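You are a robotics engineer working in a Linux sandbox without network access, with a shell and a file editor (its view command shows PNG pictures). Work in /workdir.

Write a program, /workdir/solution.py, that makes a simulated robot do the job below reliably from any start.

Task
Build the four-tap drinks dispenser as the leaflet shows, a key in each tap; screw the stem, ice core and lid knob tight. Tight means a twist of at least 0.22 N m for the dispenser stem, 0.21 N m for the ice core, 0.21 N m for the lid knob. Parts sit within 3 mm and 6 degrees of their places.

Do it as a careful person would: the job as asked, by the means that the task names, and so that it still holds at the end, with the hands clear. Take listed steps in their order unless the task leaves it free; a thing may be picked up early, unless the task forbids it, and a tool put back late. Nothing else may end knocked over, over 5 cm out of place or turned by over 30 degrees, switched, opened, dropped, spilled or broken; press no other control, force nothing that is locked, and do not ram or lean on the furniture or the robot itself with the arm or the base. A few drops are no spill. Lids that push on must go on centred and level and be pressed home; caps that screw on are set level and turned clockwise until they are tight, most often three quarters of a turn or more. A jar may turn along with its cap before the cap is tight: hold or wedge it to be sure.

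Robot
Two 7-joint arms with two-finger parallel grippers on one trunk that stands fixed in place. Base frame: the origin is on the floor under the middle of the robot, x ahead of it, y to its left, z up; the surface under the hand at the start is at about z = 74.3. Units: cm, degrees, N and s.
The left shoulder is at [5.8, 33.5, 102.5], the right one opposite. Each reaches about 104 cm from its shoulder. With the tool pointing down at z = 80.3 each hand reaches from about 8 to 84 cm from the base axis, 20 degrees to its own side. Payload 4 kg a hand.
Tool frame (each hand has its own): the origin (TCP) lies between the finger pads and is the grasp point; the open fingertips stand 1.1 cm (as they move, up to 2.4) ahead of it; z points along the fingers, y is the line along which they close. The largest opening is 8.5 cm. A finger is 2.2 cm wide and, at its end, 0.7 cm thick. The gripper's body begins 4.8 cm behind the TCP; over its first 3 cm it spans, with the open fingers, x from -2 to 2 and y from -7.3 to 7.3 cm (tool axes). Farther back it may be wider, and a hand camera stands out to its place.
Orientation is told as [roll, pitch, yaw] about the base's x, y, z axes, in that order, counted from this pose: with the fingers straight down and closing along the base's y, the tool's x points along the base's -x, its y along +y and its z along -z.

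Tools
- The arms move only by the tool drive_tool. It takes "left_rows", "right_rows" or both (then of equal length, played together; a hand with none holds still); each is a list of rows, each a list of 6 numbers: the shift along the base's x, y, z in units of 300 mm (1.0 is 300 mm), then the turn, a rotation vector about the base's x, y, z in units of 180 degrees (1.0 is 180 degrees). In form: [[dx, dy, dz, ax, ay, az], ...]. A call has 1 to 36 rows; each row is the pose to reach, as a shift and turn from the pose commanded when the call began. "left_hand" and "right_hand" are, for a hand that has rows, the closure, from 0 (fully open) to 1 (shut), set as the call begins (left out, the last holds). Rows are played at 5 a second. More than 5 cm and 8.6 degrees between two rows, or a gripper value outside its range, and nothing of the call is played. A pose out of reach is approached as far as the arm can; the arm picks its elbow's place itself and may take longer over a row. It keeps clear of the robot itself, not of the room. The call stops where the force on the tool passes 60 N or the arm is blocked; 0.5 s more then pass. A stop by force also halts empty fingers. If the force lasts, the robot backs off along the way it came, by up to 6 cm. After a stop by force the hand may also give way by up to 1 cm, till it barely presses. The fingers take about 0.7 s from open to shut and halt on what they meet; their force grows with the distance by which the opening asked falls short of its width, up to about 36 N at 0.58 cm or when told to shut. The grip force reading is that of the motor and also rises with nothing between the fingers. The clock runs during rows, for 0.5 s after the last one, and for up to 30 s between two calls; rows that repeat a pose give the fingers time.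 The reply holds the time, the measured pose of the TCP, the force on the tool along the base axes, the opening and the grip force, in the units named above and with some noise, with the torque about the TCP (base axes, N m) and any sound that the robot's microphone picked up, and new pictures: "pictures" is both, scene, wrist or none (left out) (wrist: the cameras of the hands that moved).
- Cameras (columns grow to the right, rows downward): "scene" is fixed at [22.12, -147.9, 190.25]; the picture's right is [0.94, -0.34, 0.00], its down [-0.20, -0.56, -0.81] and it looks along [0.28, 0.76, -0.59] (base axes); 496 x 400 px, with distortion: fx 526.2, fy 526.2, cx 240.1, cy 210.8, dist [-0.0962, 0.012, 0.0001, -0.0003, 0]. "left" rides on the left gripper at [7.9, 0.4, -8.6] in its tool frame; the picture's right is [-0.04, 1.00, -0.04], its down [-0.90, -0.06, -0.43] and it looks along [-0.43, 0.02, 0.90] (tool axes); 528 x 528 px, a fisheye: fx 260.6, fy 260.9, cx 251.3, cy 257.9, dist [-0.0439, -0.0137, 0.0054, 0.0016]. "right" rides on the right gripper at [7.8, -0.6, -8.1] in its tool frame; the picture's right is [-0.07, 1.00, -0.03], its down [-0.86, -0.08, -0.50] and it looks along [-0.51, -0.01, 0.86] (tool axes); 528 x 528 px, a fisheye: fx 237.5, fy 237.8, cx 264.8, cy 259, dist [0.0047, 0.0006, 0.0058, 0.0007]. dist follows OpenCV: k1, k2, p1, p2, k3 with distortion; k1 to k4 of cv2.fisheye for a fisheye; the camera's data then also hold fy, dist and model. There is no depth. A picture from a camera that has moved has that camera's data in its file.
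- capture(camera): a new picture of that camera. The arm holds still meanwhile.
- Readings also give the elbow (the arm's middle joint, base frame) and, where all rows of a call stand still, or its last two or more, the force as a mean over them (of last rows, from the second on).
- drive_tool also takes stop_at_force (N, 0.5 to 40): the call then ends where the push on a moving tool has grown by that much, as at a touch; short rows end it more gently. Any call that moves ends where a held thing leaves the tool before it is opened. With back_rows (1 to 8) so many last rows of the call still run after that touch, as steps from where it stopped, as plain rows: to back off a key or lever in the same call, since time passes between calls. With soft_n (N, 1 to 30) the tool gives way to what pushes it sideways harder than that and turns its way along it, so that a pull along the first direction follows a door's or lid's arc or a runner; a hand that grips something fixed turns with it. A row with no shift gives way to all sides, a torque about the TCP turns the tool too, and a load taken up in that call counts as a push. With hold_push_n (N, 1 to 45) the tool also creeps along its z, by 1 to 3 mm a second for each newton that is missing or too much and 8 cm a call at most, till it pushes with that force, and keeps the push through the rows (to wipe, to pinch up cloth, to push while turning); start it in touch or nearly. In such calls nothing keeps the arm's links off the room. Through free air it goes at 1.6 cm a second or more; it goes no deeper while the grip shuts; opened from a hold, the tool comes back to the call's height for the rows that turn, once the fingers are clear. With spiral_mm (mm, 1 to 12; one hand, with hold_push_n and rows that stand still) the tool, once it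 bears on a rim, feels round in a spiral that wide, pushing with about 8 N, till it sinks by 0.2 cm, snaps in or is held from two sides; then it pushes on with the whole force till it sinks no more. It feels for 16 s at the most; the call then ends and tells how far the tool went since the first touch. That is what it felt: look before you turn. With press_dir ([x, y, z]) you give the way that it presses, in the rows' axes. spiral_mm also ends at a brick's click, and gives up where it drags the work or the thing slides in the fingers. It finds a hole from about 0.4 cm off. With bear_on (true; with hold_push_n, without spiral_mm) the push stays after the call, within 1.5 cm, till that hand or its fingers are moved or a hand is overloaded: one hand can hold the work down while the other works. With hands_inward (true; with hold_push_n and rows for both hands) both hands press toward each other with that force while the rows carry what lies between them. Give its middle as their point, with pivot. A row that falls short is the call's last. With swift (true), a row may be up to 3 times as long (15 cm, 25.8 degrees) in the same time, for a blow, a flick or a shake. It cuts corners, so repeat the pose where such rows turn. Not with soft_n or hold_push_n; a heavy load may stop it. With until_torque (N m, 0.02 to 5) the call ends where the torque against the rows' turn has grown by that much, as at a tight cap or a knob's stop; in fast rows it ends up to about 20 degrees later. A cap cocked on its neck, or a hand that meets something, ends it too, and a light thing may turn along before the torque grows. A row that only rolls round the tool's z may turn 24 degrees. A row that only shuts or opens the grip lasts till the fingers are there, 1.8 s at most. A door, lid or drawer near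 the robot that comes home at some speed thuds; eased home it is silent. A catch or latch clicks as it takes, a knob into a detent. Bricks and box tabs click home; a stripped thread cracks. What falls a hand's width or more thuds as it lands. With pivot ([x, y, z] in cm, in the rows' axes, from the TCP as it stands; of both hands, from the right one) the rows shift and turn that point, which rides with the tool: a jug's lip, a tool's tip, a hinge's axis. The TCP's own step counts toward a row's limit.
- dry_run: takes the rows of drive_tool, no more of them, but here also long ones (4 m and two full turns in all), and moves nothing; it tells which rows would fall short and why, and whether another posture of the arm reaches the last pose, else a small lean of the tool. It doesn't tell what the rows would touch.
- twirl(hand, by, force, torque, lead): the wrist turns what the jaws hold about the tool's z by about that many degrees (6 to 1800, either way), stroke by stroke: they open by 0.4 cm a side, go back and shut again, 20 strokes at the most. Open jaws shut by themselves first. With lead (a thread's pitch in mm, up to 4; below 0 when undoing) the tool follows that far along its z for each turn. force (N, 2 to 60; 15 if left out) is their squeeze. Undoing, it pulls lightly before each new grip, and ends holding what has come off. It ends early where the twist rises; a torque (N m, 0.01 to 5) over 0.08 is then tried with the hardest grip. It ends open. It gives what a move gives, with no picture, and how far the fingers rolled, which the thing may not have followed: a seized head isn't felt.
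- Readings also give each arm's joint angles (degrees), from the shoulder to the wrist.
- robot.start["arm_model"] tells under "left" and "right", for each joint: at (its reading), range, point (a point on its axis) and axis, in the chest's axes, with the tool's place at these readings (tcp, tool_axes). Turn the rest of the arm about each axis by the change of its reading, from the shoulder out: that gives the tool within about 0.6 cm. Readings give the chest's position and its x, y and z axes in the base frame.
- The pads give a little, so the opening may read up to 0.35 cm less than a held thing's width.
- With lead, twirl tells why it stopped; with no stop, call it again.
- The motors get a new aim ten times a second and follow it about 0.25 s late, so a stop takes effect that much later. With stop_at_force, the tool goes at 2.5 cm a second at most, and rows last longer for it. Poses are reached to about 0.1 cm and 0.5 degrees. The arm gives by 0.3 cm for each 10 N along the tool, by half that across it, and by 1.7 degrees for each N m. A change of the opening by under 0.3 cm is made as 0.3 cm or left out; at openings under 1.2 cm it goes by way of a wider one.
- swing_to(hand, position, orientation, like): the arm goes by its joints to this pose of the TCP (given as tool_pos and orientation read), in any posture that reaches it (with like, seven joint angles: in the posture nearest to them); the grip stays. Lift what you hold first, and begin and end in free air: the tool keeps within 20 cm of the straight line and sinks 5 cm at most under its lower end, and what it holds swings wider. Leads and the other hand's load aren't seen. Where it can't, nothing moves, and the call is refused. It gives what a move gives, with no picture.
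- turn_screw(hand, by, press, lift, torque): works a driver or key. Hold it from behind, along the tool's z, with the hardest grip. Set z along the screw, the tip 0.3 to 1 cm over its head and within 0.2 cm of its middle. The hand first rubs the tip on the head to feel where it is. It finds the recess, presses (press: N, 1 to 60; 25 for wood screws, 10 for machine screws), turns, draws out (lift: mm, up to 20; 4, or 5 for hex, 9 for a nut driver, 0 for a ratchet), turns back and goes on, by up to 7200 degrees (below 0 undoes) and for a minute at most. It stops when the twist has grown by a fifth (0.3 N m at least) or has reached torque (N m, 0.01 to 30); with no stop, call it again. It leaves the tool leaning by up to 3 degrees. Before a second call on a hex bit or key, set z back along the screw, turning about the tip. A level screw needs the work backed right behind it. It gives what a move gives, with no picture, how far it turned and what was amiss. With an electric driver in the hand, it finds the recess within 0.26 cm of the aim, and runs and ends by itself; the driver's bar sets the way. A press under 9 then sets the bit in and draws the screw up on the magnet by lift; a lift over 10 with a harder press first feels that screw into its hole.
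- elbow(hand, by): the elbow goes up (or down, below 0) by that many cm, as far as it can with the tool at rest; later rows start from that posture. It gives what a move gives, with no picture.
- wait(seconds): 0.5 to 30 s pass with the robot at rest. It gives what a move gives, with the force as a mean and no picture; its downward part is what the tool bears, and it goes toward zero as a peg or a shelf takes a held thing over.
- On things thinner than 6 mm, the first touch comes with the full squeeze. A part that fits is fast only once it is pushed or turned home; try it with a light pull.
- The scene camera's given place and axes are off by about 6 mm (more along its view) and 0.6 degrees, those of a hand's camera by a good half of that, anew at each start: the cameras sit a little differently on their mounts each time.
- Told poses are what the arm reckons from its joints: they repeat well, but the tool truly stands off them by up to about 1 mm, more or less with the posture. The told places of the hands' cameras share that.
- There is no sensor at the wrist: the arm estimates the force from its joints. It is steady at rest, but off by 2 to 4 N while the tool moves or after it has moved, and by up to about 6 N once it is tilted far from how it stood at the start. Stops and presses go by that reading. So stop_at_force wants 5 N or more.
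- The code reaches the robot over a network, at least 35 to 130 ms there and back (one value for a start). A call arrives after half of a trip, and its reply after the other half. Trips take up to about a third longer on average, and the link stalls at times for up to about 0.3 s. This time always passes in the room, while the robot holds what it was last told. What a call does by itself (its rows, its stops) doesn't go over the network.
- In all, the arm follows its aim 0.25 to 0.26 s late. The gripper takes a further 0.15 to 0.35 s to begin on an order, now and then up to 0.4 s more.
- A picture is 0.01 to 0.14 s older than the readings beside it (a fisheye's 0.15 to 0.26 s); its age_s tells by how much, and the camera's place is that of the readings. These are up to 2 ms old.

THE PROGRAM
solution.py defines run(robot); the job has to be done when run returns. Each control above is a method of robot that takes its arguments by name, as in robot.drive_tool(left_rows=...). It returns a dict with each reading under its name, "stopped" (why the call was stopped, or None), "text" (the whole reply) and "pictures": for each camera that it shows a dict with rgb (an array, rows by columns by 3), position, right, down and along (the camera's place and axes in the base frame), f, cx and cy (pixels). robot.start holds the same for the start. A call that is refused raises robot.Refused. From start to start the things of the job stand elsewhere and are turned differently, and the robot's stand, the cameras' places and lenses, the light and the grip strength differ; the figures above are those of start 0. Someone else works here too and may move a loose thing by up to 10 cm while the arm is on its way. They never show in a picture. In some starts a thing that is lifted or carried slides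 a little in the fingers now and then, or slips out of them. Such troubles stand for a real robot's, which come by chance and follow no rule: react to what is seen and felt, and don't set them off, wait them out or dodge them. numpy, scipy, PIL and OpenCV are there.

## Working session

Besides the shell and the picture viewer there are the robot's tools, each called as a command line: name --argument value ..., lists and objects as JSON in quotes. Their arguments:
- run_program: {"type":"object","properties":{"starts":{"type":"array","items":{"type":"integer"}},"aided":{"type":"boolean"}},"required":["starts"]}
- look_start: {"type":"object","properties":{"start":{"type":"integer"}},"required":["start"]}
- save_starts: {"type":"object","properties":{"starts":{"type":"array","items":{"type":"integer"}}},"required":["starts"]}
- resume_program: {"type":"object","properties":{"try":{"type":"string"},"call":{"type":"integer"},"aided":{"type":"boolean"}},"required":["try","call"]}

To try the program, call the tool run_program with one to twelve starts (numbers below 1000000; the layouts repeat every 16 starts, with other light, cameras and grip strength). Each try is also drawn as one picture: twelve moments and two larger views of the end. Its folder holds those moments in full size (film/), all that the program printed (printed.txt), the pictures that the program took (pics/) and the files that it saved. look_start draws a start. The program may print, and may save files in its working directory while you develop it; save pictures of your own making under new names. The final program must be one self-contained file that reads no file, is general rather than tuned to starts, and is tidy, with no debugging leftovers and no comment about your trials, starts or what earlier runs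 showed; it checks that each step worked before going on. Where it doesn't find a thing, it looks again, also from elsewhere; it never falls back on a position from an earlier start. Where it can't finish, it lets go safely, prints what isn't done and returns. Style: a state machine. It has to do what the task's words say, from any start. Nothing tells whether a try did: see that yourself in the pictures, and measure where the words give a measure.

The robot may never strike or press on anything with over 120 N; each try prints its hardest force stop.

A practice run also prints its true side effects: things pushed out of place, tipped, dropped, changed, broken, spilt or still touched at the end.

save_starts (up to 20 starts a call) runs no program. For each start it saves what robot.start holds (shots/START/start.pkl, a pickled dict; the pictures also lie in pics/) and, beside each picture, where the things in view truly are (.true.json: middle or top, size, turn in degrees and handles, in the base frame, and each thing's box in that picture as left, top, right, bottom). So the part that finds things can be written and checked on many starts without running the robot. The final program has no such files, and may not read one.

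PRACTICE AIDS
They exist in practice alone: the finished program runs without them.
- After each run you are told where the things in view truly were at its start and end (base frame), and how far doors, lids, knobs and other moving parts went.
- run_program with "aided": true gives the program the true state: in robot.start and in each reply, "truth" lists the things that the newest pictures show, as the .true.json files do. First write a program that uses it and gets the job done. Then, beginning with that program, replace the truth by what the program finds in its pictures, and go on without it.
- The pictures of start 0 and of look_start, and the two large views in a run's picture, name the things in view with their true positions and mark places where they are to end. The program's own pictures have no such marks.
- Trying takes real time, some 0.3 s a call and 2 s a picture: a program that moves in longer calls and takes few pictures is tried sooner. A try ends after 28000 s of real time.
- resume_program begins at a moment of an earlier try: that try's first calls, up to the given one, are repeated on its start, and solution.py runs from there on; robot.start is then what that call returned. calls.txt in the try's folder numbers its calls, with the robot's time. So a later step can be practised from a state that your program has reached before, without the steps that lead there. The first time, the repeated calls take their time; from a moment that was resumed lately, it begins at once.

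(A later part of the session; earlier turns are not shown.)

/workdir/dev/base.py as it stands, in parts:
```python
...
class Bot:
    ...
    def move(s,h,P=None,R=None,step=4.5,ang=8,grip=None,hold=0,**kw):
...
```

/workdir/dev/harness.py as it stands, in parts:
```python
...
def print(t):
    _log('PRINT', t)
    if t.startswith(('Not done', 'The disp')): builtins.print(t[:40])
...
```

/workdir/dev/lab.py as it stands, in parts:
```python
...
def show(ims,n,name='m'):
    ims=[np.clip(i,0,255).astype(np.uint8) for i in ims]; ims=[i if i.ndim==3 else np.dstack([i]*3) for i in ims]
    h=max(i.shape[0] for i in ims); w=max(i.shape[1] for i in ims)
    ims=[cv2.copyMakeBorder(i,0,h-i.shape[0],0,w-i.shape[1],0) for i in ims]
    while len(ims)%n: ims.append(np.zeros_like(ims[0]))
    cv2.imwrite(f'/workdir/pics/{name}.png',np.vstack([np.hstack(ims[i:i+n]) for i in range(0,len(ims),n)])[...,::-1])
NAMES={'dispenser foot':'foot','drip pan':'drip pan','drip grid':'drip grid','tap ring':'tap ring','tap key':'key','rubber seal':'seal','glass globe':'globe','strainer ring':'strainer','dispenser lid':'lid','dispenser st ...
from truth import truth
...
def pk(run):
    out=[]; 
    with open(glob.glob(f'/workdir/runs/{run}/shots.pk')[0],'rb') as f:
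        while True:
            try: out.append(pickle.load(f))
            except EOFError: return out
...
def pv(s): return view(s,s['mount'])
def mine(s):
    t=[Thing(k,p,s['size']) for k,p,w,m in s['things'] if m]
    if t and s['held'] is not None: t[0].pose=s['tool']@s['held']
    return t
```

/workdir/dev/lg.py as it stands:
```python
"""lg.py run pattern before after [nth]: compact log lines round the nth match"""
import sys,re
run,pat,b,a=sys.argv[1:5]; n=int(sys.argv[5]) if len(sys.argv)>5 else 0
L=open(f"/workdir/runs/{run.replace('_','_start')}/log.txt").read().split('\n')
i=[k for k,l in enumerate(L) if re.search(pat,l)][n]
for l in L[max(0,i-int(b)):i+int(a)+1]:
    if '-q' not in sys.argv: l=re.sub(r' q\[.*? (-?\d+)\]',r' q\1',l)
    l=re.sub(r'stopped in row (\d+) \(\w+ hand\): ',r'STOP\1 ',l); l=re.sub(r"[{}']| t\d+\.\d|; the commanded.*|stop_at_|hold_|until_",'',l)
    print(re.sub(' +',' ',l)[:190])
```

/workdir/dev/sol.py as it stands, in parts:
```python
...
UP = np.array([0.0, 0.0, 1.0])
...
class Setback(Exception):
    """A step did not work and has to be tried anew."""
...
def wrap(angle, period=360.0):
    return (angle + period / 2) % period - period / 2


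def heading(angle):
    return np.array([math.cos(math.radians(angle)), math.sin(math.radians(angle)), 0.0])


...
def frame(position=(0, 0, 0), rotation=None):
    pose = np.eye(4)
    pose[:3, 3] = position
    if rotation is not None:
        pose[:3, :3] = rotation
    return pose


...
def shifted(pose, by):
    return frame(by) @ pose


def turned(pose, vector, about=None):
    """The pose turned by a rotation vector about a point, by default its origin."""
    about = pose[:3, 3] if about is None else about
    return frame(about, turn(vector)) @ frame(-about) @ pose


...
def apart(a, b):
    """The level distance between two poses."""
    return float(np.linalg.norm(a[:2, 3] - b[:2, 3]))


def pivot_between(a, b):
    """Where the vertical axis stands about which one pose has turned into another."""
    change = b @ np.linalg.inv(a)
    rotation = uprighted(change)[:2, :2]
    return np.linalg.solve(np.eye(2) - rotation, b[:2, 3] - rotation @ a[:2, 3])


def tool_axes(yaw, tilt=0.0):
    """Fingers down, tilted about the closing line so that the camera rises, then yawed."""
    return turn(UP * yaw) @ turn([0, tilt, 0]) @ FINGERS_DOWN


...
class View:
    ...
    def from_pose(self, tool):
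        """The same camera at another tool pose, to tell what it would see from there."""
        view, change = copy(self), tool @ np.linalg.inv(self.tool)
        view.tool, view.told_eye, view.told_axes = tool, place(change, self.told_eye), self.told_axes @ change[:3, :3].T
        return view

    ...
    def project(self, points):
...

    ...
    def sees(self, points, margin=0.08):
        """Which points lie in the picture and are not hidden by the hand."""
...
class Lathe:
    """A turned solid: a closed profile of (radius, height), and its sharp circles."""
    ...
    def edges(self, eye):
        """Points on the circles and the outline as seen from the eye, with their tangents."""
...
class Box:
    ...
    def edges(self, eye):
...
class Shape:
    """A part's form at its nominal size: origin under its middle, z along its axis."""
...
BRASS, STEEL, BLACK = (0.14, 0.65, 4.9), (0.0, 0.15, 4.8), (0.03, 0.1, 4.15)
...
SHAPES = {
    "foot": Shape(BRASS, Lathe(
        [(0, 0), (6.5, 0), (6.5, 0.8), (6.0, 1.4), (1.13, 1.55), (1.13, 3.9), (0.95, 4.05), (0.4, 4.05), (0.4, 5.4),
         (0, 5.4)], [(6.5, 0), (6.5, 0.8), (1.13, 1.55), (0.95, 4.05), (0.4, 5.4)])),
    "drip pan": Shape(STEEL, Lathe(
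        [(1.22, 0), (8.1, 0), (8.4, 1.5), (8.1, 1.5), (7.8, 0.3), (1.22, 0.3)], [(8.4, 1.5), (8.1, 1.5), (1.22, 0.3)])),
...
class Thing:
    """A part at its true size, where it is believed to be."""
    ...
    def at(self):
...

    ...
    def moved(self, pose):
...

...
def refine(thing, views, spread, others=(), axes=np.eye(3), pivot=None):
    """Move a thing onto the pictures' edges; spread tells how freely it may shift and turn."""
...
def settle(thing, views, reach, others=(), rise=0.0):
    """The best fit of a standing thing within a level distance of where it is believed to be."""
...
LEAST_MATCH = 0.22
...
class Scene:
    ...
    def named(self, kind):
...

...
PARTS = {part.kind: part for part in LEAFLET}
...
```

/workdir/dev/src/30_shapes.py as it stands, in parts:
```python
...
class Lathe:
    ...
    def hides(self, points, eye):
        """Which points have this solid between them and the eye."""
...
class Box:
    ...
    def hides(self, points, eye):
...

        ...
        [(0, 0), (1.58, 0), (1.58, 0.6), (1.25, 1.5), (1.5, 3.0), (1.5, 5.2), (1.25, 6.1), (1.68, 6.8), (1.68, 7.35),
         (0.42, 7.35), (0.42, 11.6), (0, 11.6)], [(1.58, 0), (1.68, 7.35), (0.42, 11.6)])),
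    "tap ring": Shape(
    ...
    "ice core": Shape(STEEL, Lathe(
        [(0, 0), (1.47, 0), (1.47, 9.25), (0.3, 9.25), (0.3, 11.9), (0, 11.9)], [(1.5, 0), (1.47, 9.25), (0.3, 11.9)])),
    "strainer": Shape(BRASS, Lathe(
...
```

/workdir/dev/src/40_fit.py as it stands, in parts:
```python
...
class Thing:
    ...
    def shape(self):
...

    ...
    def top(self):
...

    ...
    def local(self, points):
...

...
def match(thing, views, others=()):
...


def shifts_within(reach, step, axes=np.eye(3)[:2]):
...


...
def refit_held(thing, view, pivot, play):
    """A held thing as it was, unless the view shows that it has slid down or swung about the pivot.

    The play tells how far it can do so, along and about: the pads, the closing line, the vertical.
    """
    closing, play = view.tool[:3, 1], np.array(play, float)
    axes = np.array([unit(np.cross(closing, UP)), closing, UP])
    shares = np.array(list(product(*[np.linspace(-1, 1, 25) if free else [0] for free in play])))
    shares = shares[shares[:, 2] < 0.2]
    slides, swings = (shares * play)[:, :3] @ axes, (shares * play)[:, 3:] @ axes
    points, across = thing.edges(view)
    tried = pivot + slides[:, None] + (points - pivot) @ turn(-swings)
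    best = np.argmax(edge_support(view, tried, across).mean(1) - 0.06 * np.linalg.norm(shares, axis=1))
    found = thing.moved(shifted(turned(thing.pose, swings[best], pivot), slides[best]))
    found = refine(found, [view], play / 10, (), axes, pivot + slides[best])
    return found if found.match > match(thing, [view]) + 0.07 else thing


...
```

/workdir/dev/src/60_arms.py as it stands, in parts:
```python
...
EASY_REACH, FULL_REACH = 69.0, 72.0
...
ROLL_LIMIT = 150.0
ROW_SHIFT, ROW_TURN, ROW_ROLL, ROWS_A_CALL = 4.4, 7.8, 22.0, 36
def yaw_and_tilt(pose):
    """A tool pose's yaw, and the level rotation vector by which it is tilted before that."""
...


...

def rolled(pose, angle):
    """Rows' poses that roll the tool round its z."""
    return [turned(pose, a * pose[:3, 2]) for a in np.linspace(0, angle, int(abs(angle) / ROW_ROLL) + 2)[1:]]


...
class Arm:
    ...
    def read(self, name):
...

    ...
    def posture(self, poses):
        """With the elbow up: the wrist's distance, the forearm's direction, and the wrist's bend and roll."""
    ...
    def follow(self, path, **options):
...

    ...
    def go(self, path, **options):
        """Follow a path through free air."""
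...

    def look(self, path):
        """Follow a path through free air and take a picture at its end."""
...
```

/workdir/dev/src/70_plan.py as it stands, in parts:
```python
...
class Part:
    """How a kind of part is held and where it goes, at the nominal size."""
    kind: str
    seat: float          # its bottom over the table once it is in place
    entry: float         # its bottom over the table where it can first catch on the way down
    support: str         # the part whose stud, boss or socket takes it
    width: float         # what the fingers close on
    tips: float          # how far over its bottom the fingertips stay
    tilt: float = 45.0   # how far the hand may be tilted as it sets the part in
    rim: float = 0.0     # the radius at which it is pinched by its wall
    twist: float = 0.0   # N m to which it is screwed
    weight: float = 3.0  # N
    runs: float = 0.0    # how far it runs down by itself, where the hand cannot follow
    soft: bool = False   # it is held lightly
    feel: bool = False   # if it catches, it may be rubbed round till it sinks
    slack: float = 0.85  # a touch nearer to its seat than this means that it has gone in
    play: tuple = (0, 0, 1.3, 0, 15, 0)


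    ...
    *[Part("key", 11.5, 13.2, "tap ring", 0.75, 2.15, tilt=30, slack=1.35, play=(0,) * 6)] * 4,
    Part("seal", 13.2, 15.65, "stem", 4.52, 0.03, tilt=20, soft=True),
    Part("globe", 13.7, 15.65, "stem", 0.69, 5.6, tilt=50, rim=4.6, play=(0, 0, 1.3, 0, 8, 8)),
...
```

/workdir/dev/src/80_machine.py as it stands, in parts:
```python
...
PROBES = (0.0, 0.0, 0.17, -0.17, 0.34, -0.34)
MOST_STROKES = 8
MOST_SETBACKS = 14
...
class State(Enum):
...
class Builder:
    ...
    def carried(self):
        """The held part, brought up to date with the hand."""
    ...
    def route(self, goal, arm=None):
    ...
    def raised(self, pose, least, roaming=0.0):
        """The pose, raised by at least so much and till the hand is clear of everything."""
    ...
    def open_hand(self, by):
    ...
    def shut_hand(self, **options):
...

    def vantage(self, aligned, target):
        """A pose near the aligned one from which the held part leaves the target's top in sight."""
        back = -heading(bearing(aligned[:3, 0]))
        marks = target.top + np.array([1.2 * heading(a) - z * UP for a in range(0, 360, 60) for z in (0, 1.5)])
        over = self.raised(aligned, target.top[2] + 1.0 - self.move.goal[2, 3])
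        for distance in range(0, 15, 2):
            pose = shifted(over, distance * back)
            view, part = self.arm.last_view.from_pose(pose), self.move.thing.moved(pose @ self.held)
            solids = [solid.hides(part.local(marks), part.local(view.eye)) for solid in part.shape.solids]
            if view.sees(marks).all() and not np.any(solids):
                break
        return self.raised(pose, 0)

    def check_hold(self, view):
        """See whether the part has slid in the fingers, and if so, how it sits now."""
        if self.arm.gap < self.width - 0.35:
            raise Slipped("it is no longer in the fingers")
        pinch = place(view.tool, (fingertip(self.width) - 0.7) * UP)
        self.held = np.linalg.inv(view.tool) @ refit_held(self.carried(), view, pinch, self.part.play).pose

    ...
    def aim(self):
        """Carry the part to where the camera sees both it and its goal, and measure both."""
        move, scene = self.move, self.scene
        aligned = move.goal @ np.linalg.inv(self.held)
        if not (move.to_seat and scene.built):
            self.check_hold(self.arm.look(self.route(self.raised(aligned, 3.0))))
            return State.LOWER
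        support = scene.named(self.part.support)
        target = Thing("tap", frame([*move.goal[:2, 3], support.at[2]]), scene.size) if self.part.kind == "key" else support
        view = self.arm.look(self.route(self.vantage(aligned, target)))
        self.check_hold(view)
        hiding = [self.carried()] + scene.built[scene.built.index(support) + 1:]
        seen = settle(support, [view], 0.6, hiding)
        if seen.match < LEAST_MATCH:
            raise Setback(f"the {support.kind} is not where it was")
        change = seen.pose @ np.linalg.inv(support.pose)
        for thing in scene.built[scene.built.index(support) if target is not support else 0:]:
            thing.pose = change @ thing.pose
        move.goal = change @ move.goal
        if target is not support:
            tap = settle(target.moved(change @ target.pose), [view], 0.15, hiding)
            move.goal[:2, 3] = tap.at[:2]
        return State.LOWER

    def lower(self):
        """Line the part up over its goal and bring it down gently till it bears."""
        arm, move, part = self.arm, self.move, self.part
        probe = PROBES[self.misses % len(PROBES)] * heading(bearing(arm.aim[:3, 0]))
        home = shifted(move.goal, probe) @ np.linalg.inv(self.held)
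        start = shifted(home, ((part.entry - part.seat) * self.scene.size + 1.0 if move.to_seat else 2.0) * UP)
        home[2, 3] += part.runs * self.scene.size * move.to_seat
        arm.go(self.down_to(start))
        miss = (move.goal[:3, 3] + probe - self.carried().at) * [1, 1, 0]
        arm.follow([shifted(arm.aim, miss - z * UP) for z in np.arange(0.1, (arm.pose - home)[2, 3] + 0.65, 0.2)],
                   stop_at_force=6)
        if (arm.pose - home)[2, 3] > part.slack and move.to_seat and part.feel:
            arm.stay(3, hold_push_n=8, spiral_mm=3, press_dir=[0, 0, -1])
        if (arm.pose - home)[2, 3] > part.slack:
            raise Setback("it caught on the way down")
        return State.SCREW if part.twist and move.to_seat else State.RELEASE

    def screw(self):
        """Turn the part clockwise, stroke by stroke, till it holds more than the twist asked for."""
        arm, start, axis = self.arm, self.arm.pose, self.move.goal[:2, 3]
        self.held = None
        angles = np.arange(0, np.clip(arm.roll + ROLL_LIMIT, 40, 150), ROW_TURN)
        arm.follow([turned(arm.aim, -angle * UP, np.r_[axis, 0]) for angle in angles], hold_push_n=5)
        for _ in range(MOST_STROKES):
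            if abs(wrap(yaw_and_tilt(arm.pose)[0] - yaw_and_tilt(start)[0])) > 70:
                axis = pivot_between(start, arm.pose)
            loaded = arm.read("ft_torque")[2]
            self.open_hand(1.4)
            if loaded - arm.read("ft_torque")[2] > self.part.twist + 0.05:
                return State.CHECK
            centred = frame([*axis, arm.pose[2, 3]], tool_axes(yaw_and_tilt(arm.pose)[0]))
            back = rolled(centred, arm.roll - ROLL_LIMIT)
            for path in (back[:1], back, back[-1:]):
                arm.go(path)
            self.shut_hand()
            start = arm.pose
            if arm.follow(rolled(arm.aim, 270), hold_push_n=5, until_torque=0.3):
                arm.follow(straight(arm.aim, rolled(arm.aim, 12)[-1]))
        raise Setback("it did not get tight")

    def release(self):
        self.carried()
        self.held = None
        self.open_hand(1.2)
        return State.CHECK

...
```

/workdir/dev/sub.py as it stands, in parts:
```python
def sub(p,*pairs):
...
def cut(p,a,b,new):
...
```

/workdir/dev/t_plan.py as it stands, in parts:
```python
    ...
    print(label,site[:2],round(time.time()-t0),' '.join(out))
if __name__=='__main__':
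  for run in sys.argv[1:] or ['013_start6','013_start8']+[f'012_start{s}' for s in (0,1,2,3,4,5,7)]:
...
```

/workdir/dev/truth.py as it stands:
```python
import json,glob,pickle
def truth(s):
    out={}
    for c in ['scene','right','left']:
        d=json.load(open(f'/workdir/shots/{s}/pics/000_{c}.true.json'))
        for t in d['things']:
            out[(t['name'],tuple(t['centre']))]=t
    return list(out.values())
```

View /workdir/pics/m.png

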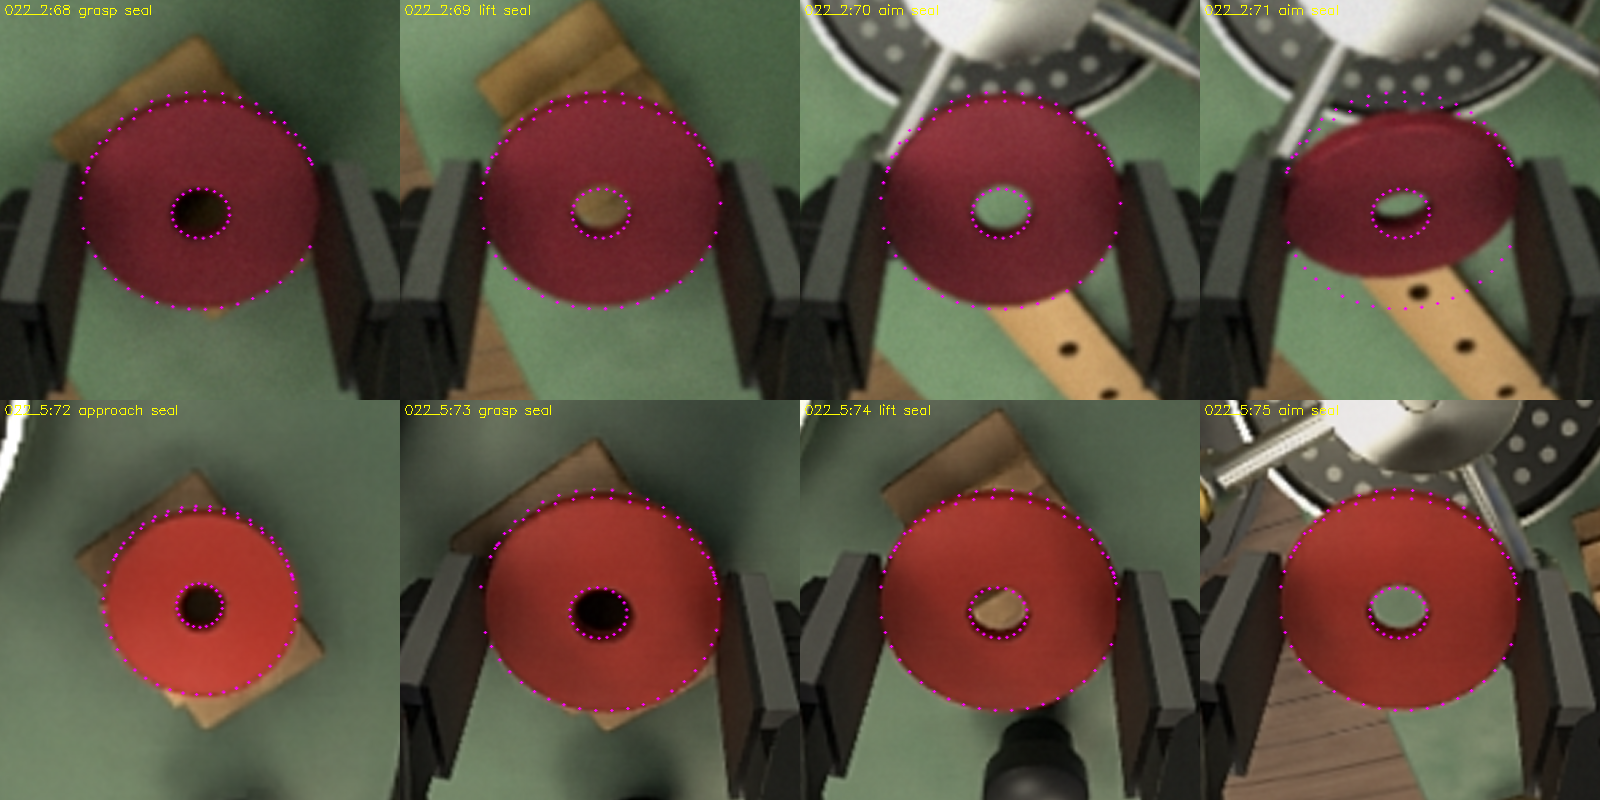

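```bash
cd /workdir/dev; cat > t_aim.py <<'E'
from lab import *
def aims(runs):
    for run in runs:
        for n,s in enumerate(pk(run)):
            if s['state']!='aim' or s['kind'] in('foot',) or s['held'] is None or s['goal'][2,3]<s['z']+1.3: continue
            v=pv(s); B=[Thing(k,p,s['size']) for k,p,w,m in s['things'] if w=='b']; sup=next(b for b in B if b.kind==PARTS[s['kind']].support)
            tr={NAMES.get(t['name']):t for t in s['truth']}
            if sup.kind in tr and s['kind'] in tr: yield run,n,s,v,B,sup,mine(s)[0],tr
def zoom(v,pt,P,w=56,px=320):
    c=v.project(pt); lo=c-w/2; k=px/w
    im=np.clip(cv2.warpAffine(v.rgb,np.array([[k,0,-lo[0]*k],[0,k,-lo[1]*k]]),(px,px),flags=cv2.INTER_CUBIC),0,255).astype(np.uint8)
    for p in v.project(P): cv2.circle(im,tuple(np.round((p-lo)*k*8).astype(int)),8,(255,0,255),-1,cv2.LINE_AA,3)
    return im
if __name__=='__main__':
  ims={}
  for run,n,s,v,B,sup,me,tr in aims([f'022_start{i}' for i in (0,2,3,4,5)]):
    if s['kind'] not in('stem','seal','ice core','lid') or (s['kind'],run) in ims: continue
    H=[me]+B[B.index(sup)+1:]; f=settle(sup,[v],.6,H); e=(f.middle-tr[sup.kind]['centre'])-(me.middle-tr[me.kind]['centre'])
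    im=zoom(v,f.top-.6*UP,f.edges(v,H)[0]); cv2.putText(im,f"{run[-1]}:{n} {s['kind']} {f.match:.2f} {e[:2]}",(4,14),0,.45,(255,255,0)); ims[s['kind'],run]=im
  show([ims[k] for k in sorted(ims,key=lambda k:(k[0]=='lid',k))],5)
E
python t_aim.py
```

```text
(no output)
```

View /workdir/pics/m.png

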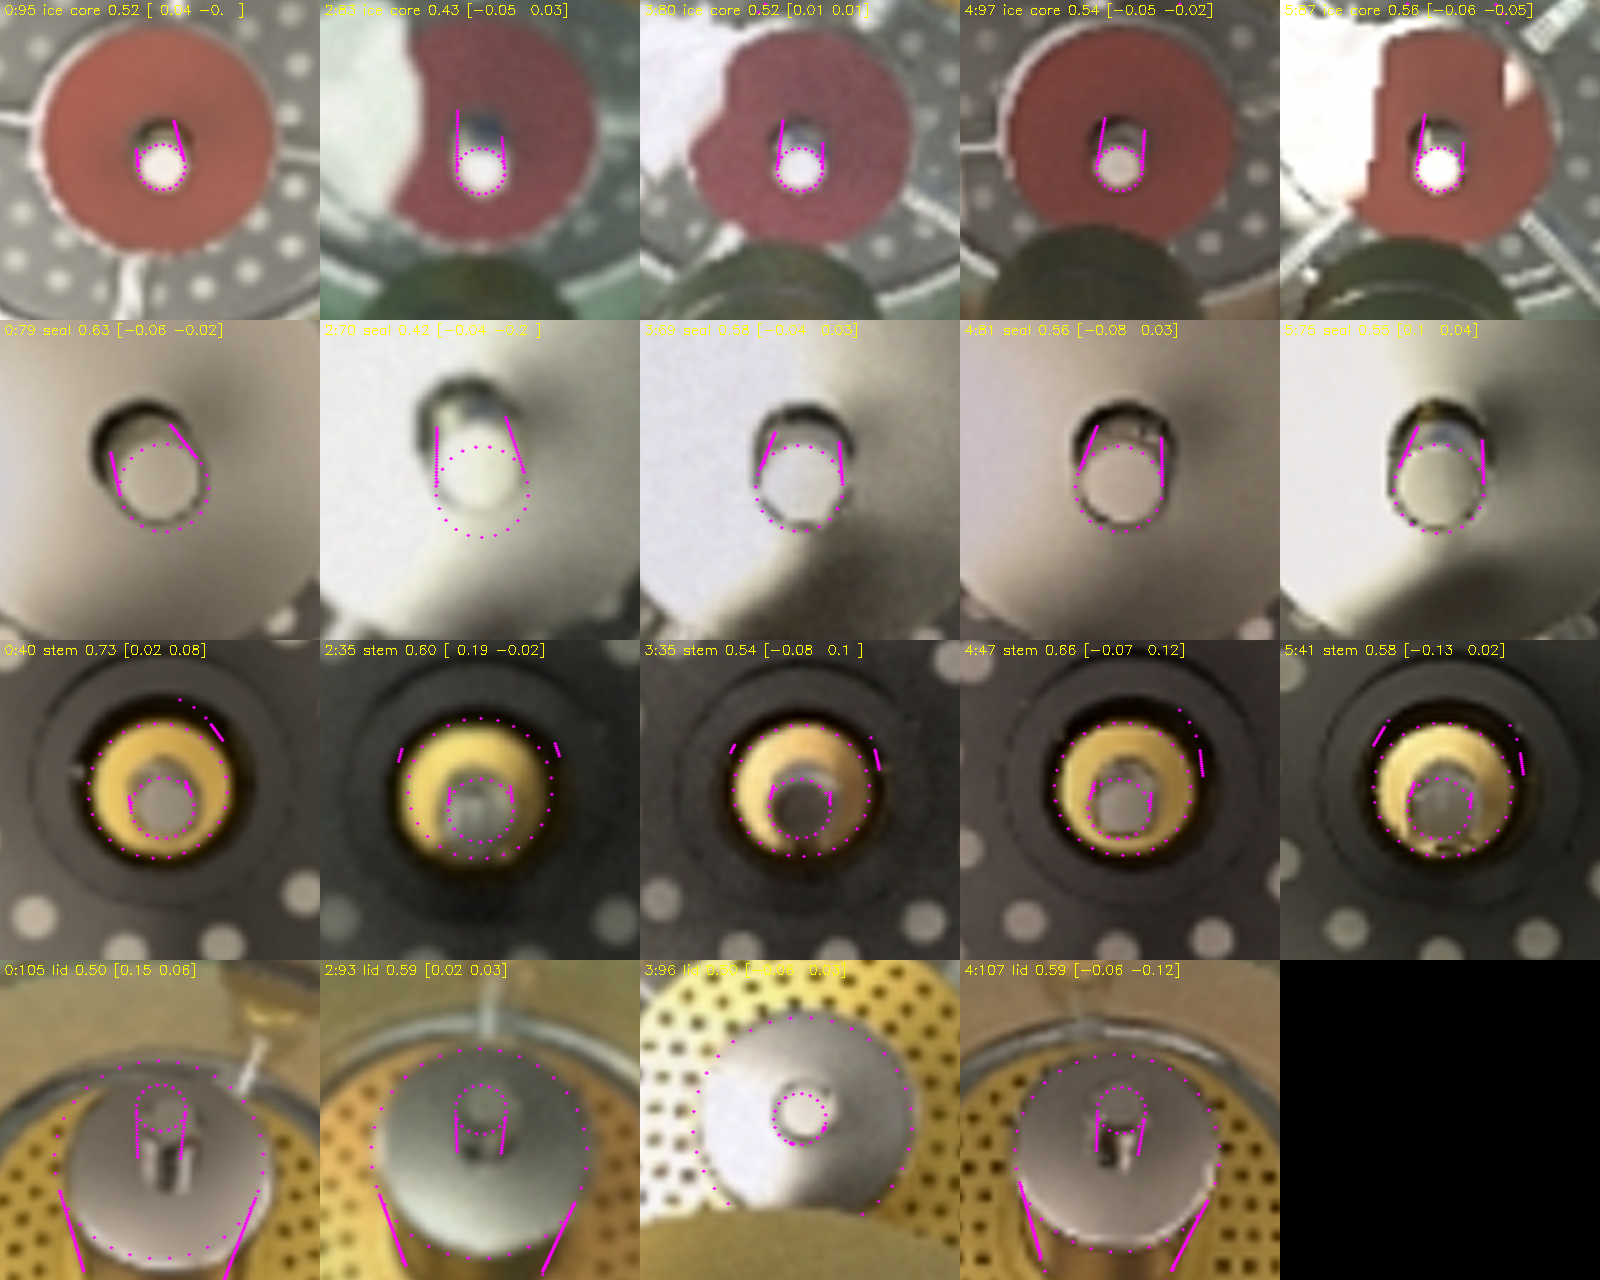

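```bash
cd /workdir/dev; grep -h spiral ../runs/022_start*/log.txt | sed -E 's/.*(c[0-9]+) t([0-9.]+).*\} (\[[^]]*\]).*F(\[[^]]*\]).*q\[[^]]*\]/\1 \3 \4/; s/stopped in row 3 \(right hand\)://; s/the commanded[^{]*//; s/the right tool went since the first touch//' | cut -c1-200; grep -E "drip pan m|foot m|^!!|PLAN" ../runs/022_start4/log.txt | sed -n 12,36p | sed -E 's/ +/ /g; s/hold (v[0-9]+) drip pan.*SLID (m[0-9.]+).*err/\1 \2 err/' | cut -c1-100
```

```text
c102 [56.11 -62.29 88.38] [-0.1 0.4 0.1]  it sank and bears again or is held from two sides; {'': [-0.06 0.0 -2.94]}
c190 [57.08 -61.97 97.42] [0.5 -0.3 -1.0]  it sank and bears again or is held from two sides; {'': [-0.18 -0.05 -1.1]}
c239 [56.63 -61.91 100.68] [1.2 1.2 -0.2]  it sank and bears again or is held from two sides; {'': [-0.33 -0.17 -2.59]}
c54 [65.06 -22.98 85.98] [-1.3 0.0 0.4]  it sank and bears again or is held from two sides; {'': [0.15 -0.06 -0.92]}
c90 [53.93 -61.99 87.34] [1.2 -1.4 -1.1]  it sank and bears again or is held from two sides; {'': [0.12 -0.1 -0.95]}
c282 [53.55 -61.87 102.2] [-1.7 2.9 7.2]  {'': [-0.01 -0.02 -0.16]}
c287 [53.56 -61.8 102.15] [-1.6 -4.9 8.3]  {'': [0.0 0.07 -0.06]}
c292 [53.64 -61.81 102.14] [0.2 -1.8 1.8]  it sank and bears again or is held from two sides; {'': [-0.11 0.18 -2.32]}
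c297 [53.7 -61.98 101.81] [0.4 -1.0 1.0]  it sank and bears again or is held from two sides; {'': [0.13 -0.02 -0.54]}
c192 [58.15 -2.88 96.95] [0.3 1.1 0.3]  it sank and bears again or is held from two sides; {'': [0.05 0.1 -1.08]}
 fit v[23] foot m0.60 d[ 0.11 -0. -0. ] err[ 0.13 -0.07 -0.07] tilt 0
!! lower drip pan: Setback('it caught on the way down')
 v24 m0.81 err[-0.09 -0.07 -0.01] tilt 4
 fit v[24] foot m0.62 d[ 0.01 0.03 -0. ] err[ 0.14 -0.04 -0.07] tilt 0
!! lower drip pan: Setback('it caught on the way down')
 v25 m0.81 err[-0.12 -0.05 0.09] tilt 3
 fit v[25] foot m0.59 d[ 0.01 -0.02 -0. ] err[ 0.15 -0.07 -0.07] tilt 0
!! lower drip pan: Setback('it caught on the way down')
 v26 m0.80 err[-0.08 -0.08 0.04] tilt 3
 fit v[26] foot m0.63 d[-0.07 -0.01 -0. ] err[ 0.08 -0.08 -0.07] tilt 0
!! lower drip pan: Setback('it caught on the way down')
 v27 m0.79 err[-0.17 -0.04 0.08] tilt 2
 fit v[27] foot m0.60 d[ 0.03 0.03 -0. ] err[ 0.1 -0.04 -0.07] tilt 0
!! lower drip pan: Setback('it caught on the way down')
 v28 m0.79 err[-0.11 -0.04 0.13] tilt 3
 fit v[28] foot m0.58 d[ 0.01 0. -0. ] err[ 0.12 -0.04 -0.07] tilt 0
!! lower drip pan: Setback('it caught on the way down')
 v29 m0.80 err[-0.16 -0.08 0.11] tilt 1
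 fit v[30] drip pan m0.75 d[0.23 0.07 0. ] err[-0.05 -0.05 -0.09] tilt 0
PLAN drip pan right [87.65 4.55 74.43] -> seat [ 54.12 -62.04 76.04] tilt 38 cost 2.1
 fit v[31] drip pan m0.72 d[0.02 0.02 0. ] err[-0.03 -0.03 -0.09] tilt 0
 fit v[32] drip pan m0.76 d[ 0.02 -0.02 0. ] err[-0.01 -0.05 -0.09] tilt 0
 v33 m0.84 err[-0.06 -0.03 0.03] tilt 0
 hold v34 drip pan m0.81 err[-0.04 0.01 -0.01] tilt 0
 v35 m0.83 err[-0.05 -0.08 0.02] tilt 2
```

```bash
cd /workdir/dev; python lg.py 022_3 ' c173 ' 0 50 | sed -E 's/STOP.*/S/; s/push_n: 5 (torque: 0.3 )?/P /; s/ g[0-9.]+\/[0-9.]+//' | grep -v " r 1 " | cut -c1-110; grep -h -B3 "left the tool" ../runs/02[0-2]_start*/log.txt | grep -E "^   c" | sed -E 's/ F\[.*stopped in row ([0-9]+).*/ row \1/; s/ F\[.*//' | cut -c1-100
```

```text
 c173 r 6 [65.01 -22.96 98.13] [0.3 -0.2 -150.1] F[-1.0 -1.3 -0.4] T[0.42 -0.07 0.12] q-4 
 c174 r 15 force: 6 [65.11 -22.92 96.43] [0.3 -0.2 -150.0] F[-1.0 2.2 -0.3] T[0.07 -0.28 0.24] q-4 S
 c175 r 19 P [65.0 -23.06 96.36] [0.3 0.0 69.5] F[-0.8 -1.2 1.9] T[0.37 0.14 0.18] q-131 
 c176 r 4 [65.0 -23.07 96.36] [0.3 0.0 69.5] F[0.0 -1.5 -1.1] T[0.36 0.08 0.15] q-131 
 c178 r 13 [65.03 -23.0 96.38] [0.3 0.0 -9.4] F[0.4 -1.5 -0.2] T[0.23 0.03 0.07] q128 
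 c180 r 6 [64.99 -22.97 96.41] [0.1 -0.2 -9.6] F[-0.1 -1.2 -0.5] T[0.17 -0.11 -0.09] q128 
 c181 r 13 P [64.99 -22.96 96.4] [0.1 -0.2 -36.7] F[0.0 -1.3 0.2] T[0.28 -0.15 0.23] q102 S
 c182 r 4 [65.0 -22.95 96.4] [0.1 -0.2 -48.6] F[-1.3 -0.3 0.3] T[0.09 -0.18 0.04] q91 
 c183 r 4 [65.0 -22.95 96.4] [0.1 -0.2 -48.6] F[-1.3 -0.4 0.3] T[0.11 -0.18 0.03] q91 
 c185 r 3 [65.02 -22.97 96.38] [0.1 0.1 10.5] F[-0.5 -0.6 -0.1] T[0.18 -0.21 -0.06] q148 
 c187 r 6 [65.02 -22.97 96.38] [0.1 0.1 10.3] F[-0.5 -1.1 0.1] T[0.16 -0.26 -0.03] q147 
 c188 r 13 P [65.02 -22.97 96.33] [0.0 0.0 -131.2] F[-2.2 -1.1 1.1] T[0.08 -0.29 0.05] q14 S
 c189 r 4 [65.01 -22.98 96.3] [0.0 0.0 -142.9] F[0.1 -1.3 0.3] T[0.3 0.1 0.37] q3 
 c190 r 4 [65.01 -22.98 96.3] [0.0 0.0 -142.9] F[0.3 -1.2 0.3] T[0.32 0.11 0.36] q3 
 c192 r 7 [65.02 -22.95 96.27] [0.2 0.0 4.6] F[-0.6 0.1 0.5] T[0.15 -0.09 0.22] q142 
 c194 r 6 [65.02 -22.98 96.29] [0.1 0.0 4.4] F[-0.5 -1.3 0.8] T[0.22 -0.12 0.17] q142 
 c195 r 13 P [65.02 -22.95 96.2] [0.0 0.0 94.3] F[-2.0 -1.2 3.5] T[0.17 -0.15 0.06] q-107 
 c196 r 4 [65.02 -22.95 96.2] [0.0 0.0 94.3] F[-1.6 -0.5 -1.0] T[0.17 -0.26 0.02] q-107 
 c198 r 12 [65.02 -23.05 96.22] [0.1 -0.2 -8.4] F[-1.3 -0.3 -0.2] T[0.17 -0.13 0.13] q130 
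 c200 r 6 [64.97 -22.96 96.26] [0.0 -0.3 -8.7] F[-1.1 -1.0 0.6] T[0.01 -0.07 0.15] q129 
 c201 r 13 P [65.02 -22.99 96.17] [-0.2 0.4 81.4] F[-1.3 -0.3 3.9] T[0.01 0.08 0.07] q-119 
 c202 r 4 [65.02 -22.99 96.17] [-0.2 0.4 81.4] F[-0.3 0.7 -0.7] T[0.04 -0.04 0.06] q-119 
 c204 r 13 [65.09 -22.98 96.14] [0.2 -0.1 -9.6] F[-1.4 -0.1 -0.2] T[0.16 -0.03 0.01] q129 
 c206 r 6 [64.99 -22.97 96.16] [-0.2 -0.3 -9.9] F[-0.8 -2.4 0.3] T[0.2 -0.02 0.03] q128 
 c207 r 13 P [65.04 -22.97 96.09] [0.0 0.1 134.4] F[-1.1 -1.7 1.1] T[0.28 0.06 0.17] q-71 S
 c208 r 4 [65.03 -22.98 96.08] [0.0 0.1 122.7] F[0.0 -0.5 -0.1] T[0.17 -0.01 0.13] q-81 
 c209 r 4 [65.03 -22.97 96.09] [0.0 0.1 122.7] F[0.0 -0.1 -0.2] T[0.19 0.02 0.13] q-81 
 c211 r 11 [65.0 -22.93 96.04] [0.1 -0.1 -5.9] F[-0.9 -1.3 -0.9] T[0.25 -0.07 0.2] q132 
 c213 r 6 [65.0 -22.97 96.1] [0.1 -0.1 -6.1] F[-0.4 -0.8 -0.7] T[0.25 -0.02 0.07] q132 
 c214 r 13 P [64.97 -22.93 96.06] [0.0 -0.2 -37.0] F[-0.9 -0.3 1.3] T[0.3 -0.22 0.16] q102 S
 c215 r 4 [64.97 -22.92 96.05] [-0.1 -0.2 -48.2] F[0.2 -1.0 0.6] T[0.39 0.13 0.35] q92 
 c216 r 4 [64.97 -22.92 96.06] [-0.1 -0.3 -48.7] F[0.1 -1.3 0.4] T[0.38 0.06 0.1] q91 
 c218 r 3 [65.02 -23.05 96.06] [0.2 0.2 10.3] F[-0.6 -1.6 0.9] T[0.15 0.03 0.22] q148 
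 c220 r 6 [65.04 -22.93 96.13] [-0.3 0.0 10.1] F[-0.2 -2.4 0.5] T[0.01 -0.1 0.02] q147 
 c221 r 13 P [65.05 -22.94 96.13] [-0.2 0.0 7.7] F[-0.8 0.9 -1.1] T[-0.01 -0.14 -0.18] q145 S
 c222 r 4 [65.08 -22.98 96.12] [-0.3 0.0 -3.5] F[1.2 -1.7 0.2] T[0.18 -0.16 0.55] q134 
 c223 r 4 [65.04 -22.89 96.12] [-0.3 0.0 -3.5] F[-0.3 -0.4 -1.2] T[0.21 -0.2 0.07] q134 
   c15 t64.9 r 4  [70.44 -8.91 82.11] [0.0 44.8 -135.2]
   c16 t66.7 r 21  [67.88 -19.83 90.89] [0.6 45.3 -141.0] row 6
   c23 t88.0 r 3 {'stop_at_force': 12} [72.72 -19.8 77.26] [-0.1 9.9 -165.1]
   c24 t90.4 r 6  [72.72 -19.8 77.28] [-0.3 9.9 -165.2]
   c25 t92.1 r 4  [72.72 -19.84 80.89] [-0.1 10.0 -165.1] row 4
   c239 t632.3 r 6  [74.15 -61.38 78.88] [0.4 19.9 165.0]
   c240 t633.6 r 4  [74.24 -61.35 82.37] [0.4 19.9 165.0]
   c241 t635.6 r 15  [66.26 -44.09 93.96] [0.3 19.6 179.7] row 7
   c238 t662.9 r 6  [49.5 -55.05 76.36] [0.2 0.2 164.9]
   c239 t664.4 r 4  [49.54 -55.07 79.9] [0.2 0.2 164.9]
   c240 t666.0 r 18  [50.86 -40.39 87.34] [0.3 0.0 -176.6] row 6
```

```bash
cd /workdir/dev; cat > t_core.py <<'E'
from t_aim import *
A=list(aims([f'022_start{i}' for i in range(6)]))
def tune(kind,make,p,steps,sel):
    C=[];seen=set()
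    for run,n,s,v,B,sup,me,tr in A:
        if s['kind'] in sel and (run,s['kind']) not in seen:
            seen.add((run,s['kind'])); c=np.array(tr[kind]['centre']); t=sup.moved(frame([*c[:2],sup.at[2]])); C.append((t,v,[me]+B[B.index(sup)+1:]))
    def sc(p):
        SHAPES[kind]=make(p); F=[refine(t,[v],np.array([.2,.2,0,0,0,0]),H) for t,v,H in C]
        return np.mean([f.match for f in F]),np.sqrt(np.mean([apart(f.pose,c[0].pose)**2 for f,c in zip(F,C)]))
    b=sc(p); print(kind,len(C),p,b)
    for it in range(2):
      for i,d in enumerate(steps):
        for sg in (1,-1):
            while True:
                q=list(p); q[i]=round(q[i]+sg*d,2); r=sc(q)
                if r[0]>b[0]+.003: p,b=q,r
                else: break
    print(p,b)
tune('ice core',lambda p:Shape(STEEL,Lathe([(0,0),(p[0],0),(p[0],p[2]-.1),(p[1],p[2]),(p[3],p[2]),(p[3],11.8),(p[4],11.9),(0,11.9)],[(p[1],p[2]),(p[4],11.9)])),[1.47,1.47,9.25,.3,.3],[.03,.03,.1,.02,.02],('strainer','lid','knob'))
tune('stem',lambda p:Shape(BRASS, Lathe([(0, 0), (1.58, 0), (1.58, 0.6), (1.25, 1.5), (1.5, 3.0), (1.5, 5.2), (1.25, 6.1), (1.68, 6.8), (1.68,7.25),(p[0], 7.35),(p[1], 7.35), (p[1], 11.5),(p[2],11.6), (0, 11.6)], [(1.58, 0), (p[0], 7.35), (p[2], 11.6)])),[1.68,.42,.42],[.03,.02,.02],('tap ring','seal','globe','ice core'))
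E
python t_core.py
```

```text
ice core 15 [1.47, 1.47, 9.25, 0.3, 0.3] (np.float64(0.45432560350696577), np.float64(0.06168979102171332))
[1.44, 1.41, 9.25, 0.4, 0.26] (np.float64(0.5640243467821583), np.float64(0.07633497851214811))
stem 24 [1.68, 0.42, 0.42] (np.float64(0.4877964156555658), np.float64(0.05918310989943544))
[1.68, 0.48, 0.42] (np.float64(0.5315705916749673), np.float64(0.05997384104078505))
```

```bash
cd /workdir/dev; python - <<'E'
from sub import *
sub('30_shapes.py',("(0.42, 7.35), (0.42, 11.6), (0, 11.6)]","(0.45, 7.35), (0.45, 11.6), (0, 11.6)]"),
("(0.3, 9.25), (0.3, 11.9), (0, 11.9)], [(1.5, 0), (1.47, 9.25), (0.3, 11.9)]","(0.36, 9.25), (0.36, 11.9), (0, 11.9)], [(1.5, 0), (1.42, 9.25), (0.3, 11.9)]"))
sub('40_fit.py',("    return found if found.match > match(thing, [view]) + 0.07 else thing",
"    doubt = min(0.01 + 0.3 * np.linalg.norm(shares[best]), 0.07)\n    return found if found.match > match(thing, [view]) + doubt else thing"))
sub('70_plan.py',('Part("seal", 13.2, 15.65, "stem",','Part("seal", 13.2, 15.65, "tap ring",'),
("# the part whose stud, boss or socket takes it","# the built part by which it is aimed"))
cut('80_machine.py',"    def vantage(","    def check_hold",'''    def vantage(self, aligned, target):
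        """A pose near the aligned one from which the camera looks steeply past the held part at the target's top."""
        arm, over = self.arm, self.raised(aligned, target.top[2] + 1.0 - self.move.goal[2, 3])
        marks = target.top + np.array([1.2 * heading(a) - z * UP for a in range(0, 360, 60) for z in (0, 1.5)])
        steepest = (target.top - arm.last_view.from_pose(over).eye) * [1, 1, 0]
        for shift in sorted(shifts_within(15, 1.5), key=lambda s: np.linalg.norm(s - steepest) + 0.6 * np.linalg.norm(s)):
            pose = shifted(over, shift)
            view, part = arm.last_view.from_pose(pose), self.move.thing.moved(pose @ self.held)
            hidden = [solid.hides(part.local(marks), part.local(view.eye)) for solid in part.shape.solids]
            if view.sees(marks).all() and not np.any(hidden) and arm.posture(self.raised(pose, 0))[0] < FULL_REACH:
                return self.raised(pose, 0)
        return over

''')
cut('80_machine.py',"        support = scene.named(self.part.support)","    def lower(",'''        support = scene.named(self.part.support)
        target = {"key": Thing("tap", frame([*move.goal[:2, 3], support.at[2]]), scene.size),
                  "seal": scene.named("stem")}.get(self.part.kind, support)
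        view = self.arm.look(self.route(self.vantage(aligned, target)))
        self.check_hold(view)
        hiding = [self.carried()] + scene.built[scene.built.index(support) + 1:]
        seen = settle(support, [view], 0.6, hiding)
        if seen.match < LEAST_MATCH:
            raise Setback(f"the {support.kind} is not where it was")
        change = seen.pose @ np.linalg.inv(support.pose)
        target, move.goal = target.moved(change @ target.pose), change @ move.goal
        for thing in scene.built:
            thing.pose = change @ thing.pose
        if target.kind != support.kind:
            hiding += [support] * (target.kind == "stem")
            move.goal[:2, 3] = refine(target, [view], np.array([0.03, 0.03, 0, 0, 0, 0]), hiding).at[:2]
        return State.LOWER

''')
cut('80_machine.py',"    def screw(","    def release(",'''    def screw(self):
        """Turn the part clockwise, stroke by stroke, till it has twice running held more than the twist asked for."""
        arm, start, proofs = self.arm, self.arm.pose, 0
        axis, self.held = (self.move.goal[:2, 3] + self.carried().at[:2]) / 2, None
        angles = np.arange(0, np.clip(arm.roll + ROLL_LIMIT, 40, 150), ROW_TURN)
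        arm.follow([turned(arm.aim, -angle * UP, np.r_[axis, 0]) for angle in angles], hold_push_n=5)
        for _ in range(MOST_STROKES):
            if abs(wrap(yaw_and_tilt(arm.pose)[0] - yaw_and_tilt(start)[0])) > 70:
                axis = pivot_between(start, arm.pose)
            loaded = arm.read("ft_torque")[2]
            self.open_hand(1.4)
            proofs = proofs + 1 if loaded - arm.read("ft_torque")[2] > self.part.twist + 0.04 else 0
            if proofs == 2:
                return State.CHECK
            centred = frame([*axis, arm.pose[2, 3]], tool_axes(yaw_and_tilt(arm.pose)[0]))
            back = rolled(centred, -15 if proofs else arm.roll - ROLL_LIMIT)
            for path in (back[:1], back, back[-1:]):
                arm.go(path)
            self.shut_hand()
            start = arm.pose
            if proofs or arm.follow(rolled(arm.aim, 270, 10), hold_push_n=5, until_torque=0.3):
                arm.follow(rolled(arm.aim, 9, 2))
        raise Setback("it did not get tight")

''')
sub('80_machine.py',("MOST_STROKES = 8","MOST_STROKES = 20"))
sub('60_arms.py',("def rolled(pose, angle):","def rolled(pose, angle, step=ROW_ROLL):"),("int(abs(angle) / ROW_ROLL)","int(abs(angle) / step)"))
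E
./build.sh dev; cat > tq.py <<'E'
"""tq.py 023: per screw: total angle, the twists held at the end; key spins; end errors"""
import sys,re,glob
from lab import *
for d in sorted(glob.glob(f'/workdir/runs/{sys.argv[1]}_*'),key=lambda d:int(d.split('start')[-1])):
    out=[];cur=None;prev=None;kind=''
    for l in open(d+'/log.txt'):
        if l.startswith('PLAN'): kind=l.split()[1]; cur=None
        m=re.match(r'\s+c\d+ .*? \[[^]]*\] \[\S+ \S+ (\S+)\] F\[.*?\] T\[\S+ \S+ (\S+)\] g(\S+)/(\S+)',l)
        if not m: continue
        y,T,g,f=map(float,m.groups())
        if 'hold_push_n\': 5' in l and cur is None: cur=[kind,0,[]]; out.append(cur)
        if cur and prev:
            if f>20 and prev[2]>20: cur[1]+=(prev[0]-y+20)%360-20
            if f<5 and prev[2]>20: cur[2].append(round(prev[1]-T,2))
        prev=(y,T,f)
    print(d.split('/')[-1],' | '.join(f'{k} {a:.0f} n{len(t)} {t[-4:]}' for k,a,t in out))
E
python tq.py 022
```

```text
022_start0 stem 910 n4 [0.03, 0.05, -0.02, 0.36] | ice 979 n5 [0.02, 0.02, 0.05, 0.47] | knob 1178 n5 [0.02, 0.0, 0.03, 0.4]
022_start1 stem 921 n4 [0.01, 0.03, 0.02, 0.4] | ice 961 n4 [0.03, -0.01, 0.03, 0.39] | knob 926 n4 [0.02, 0.04, 0.02, 0.32]
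022_start2 stem 1058 n5 [0.02, 0.05, 0.04, 0.52] | ice 1105 n5 [0.01, 0.03, 0.01, 0.49] | knob 1058 n6 [0.05, 0.01, 0.26, 0.44]
022_start3 stem 1093 n6 [0.02, 0.03, 0.01, 0.56] | ice 1156 n8 [0.01, 0.0, 0.25, 0.48] | knob 1158 n6 [0.02, 0.05, 0.02, 0.38]
022_start4 stem 1159 n7 [0.03, 0.03, 0.13, 0.66] | ice 1192 n6 [-0.07, 0.05, 0.02, 0.34] | knob 905 n5 [0.04, 0.02, 0.03, 0.53]
022_start5 stem 1097 n6 [0.13, 0.03, -0.07, 0.64] | ice 1143 n7 [0.02, -0.02, -0.04, 0.59]
```

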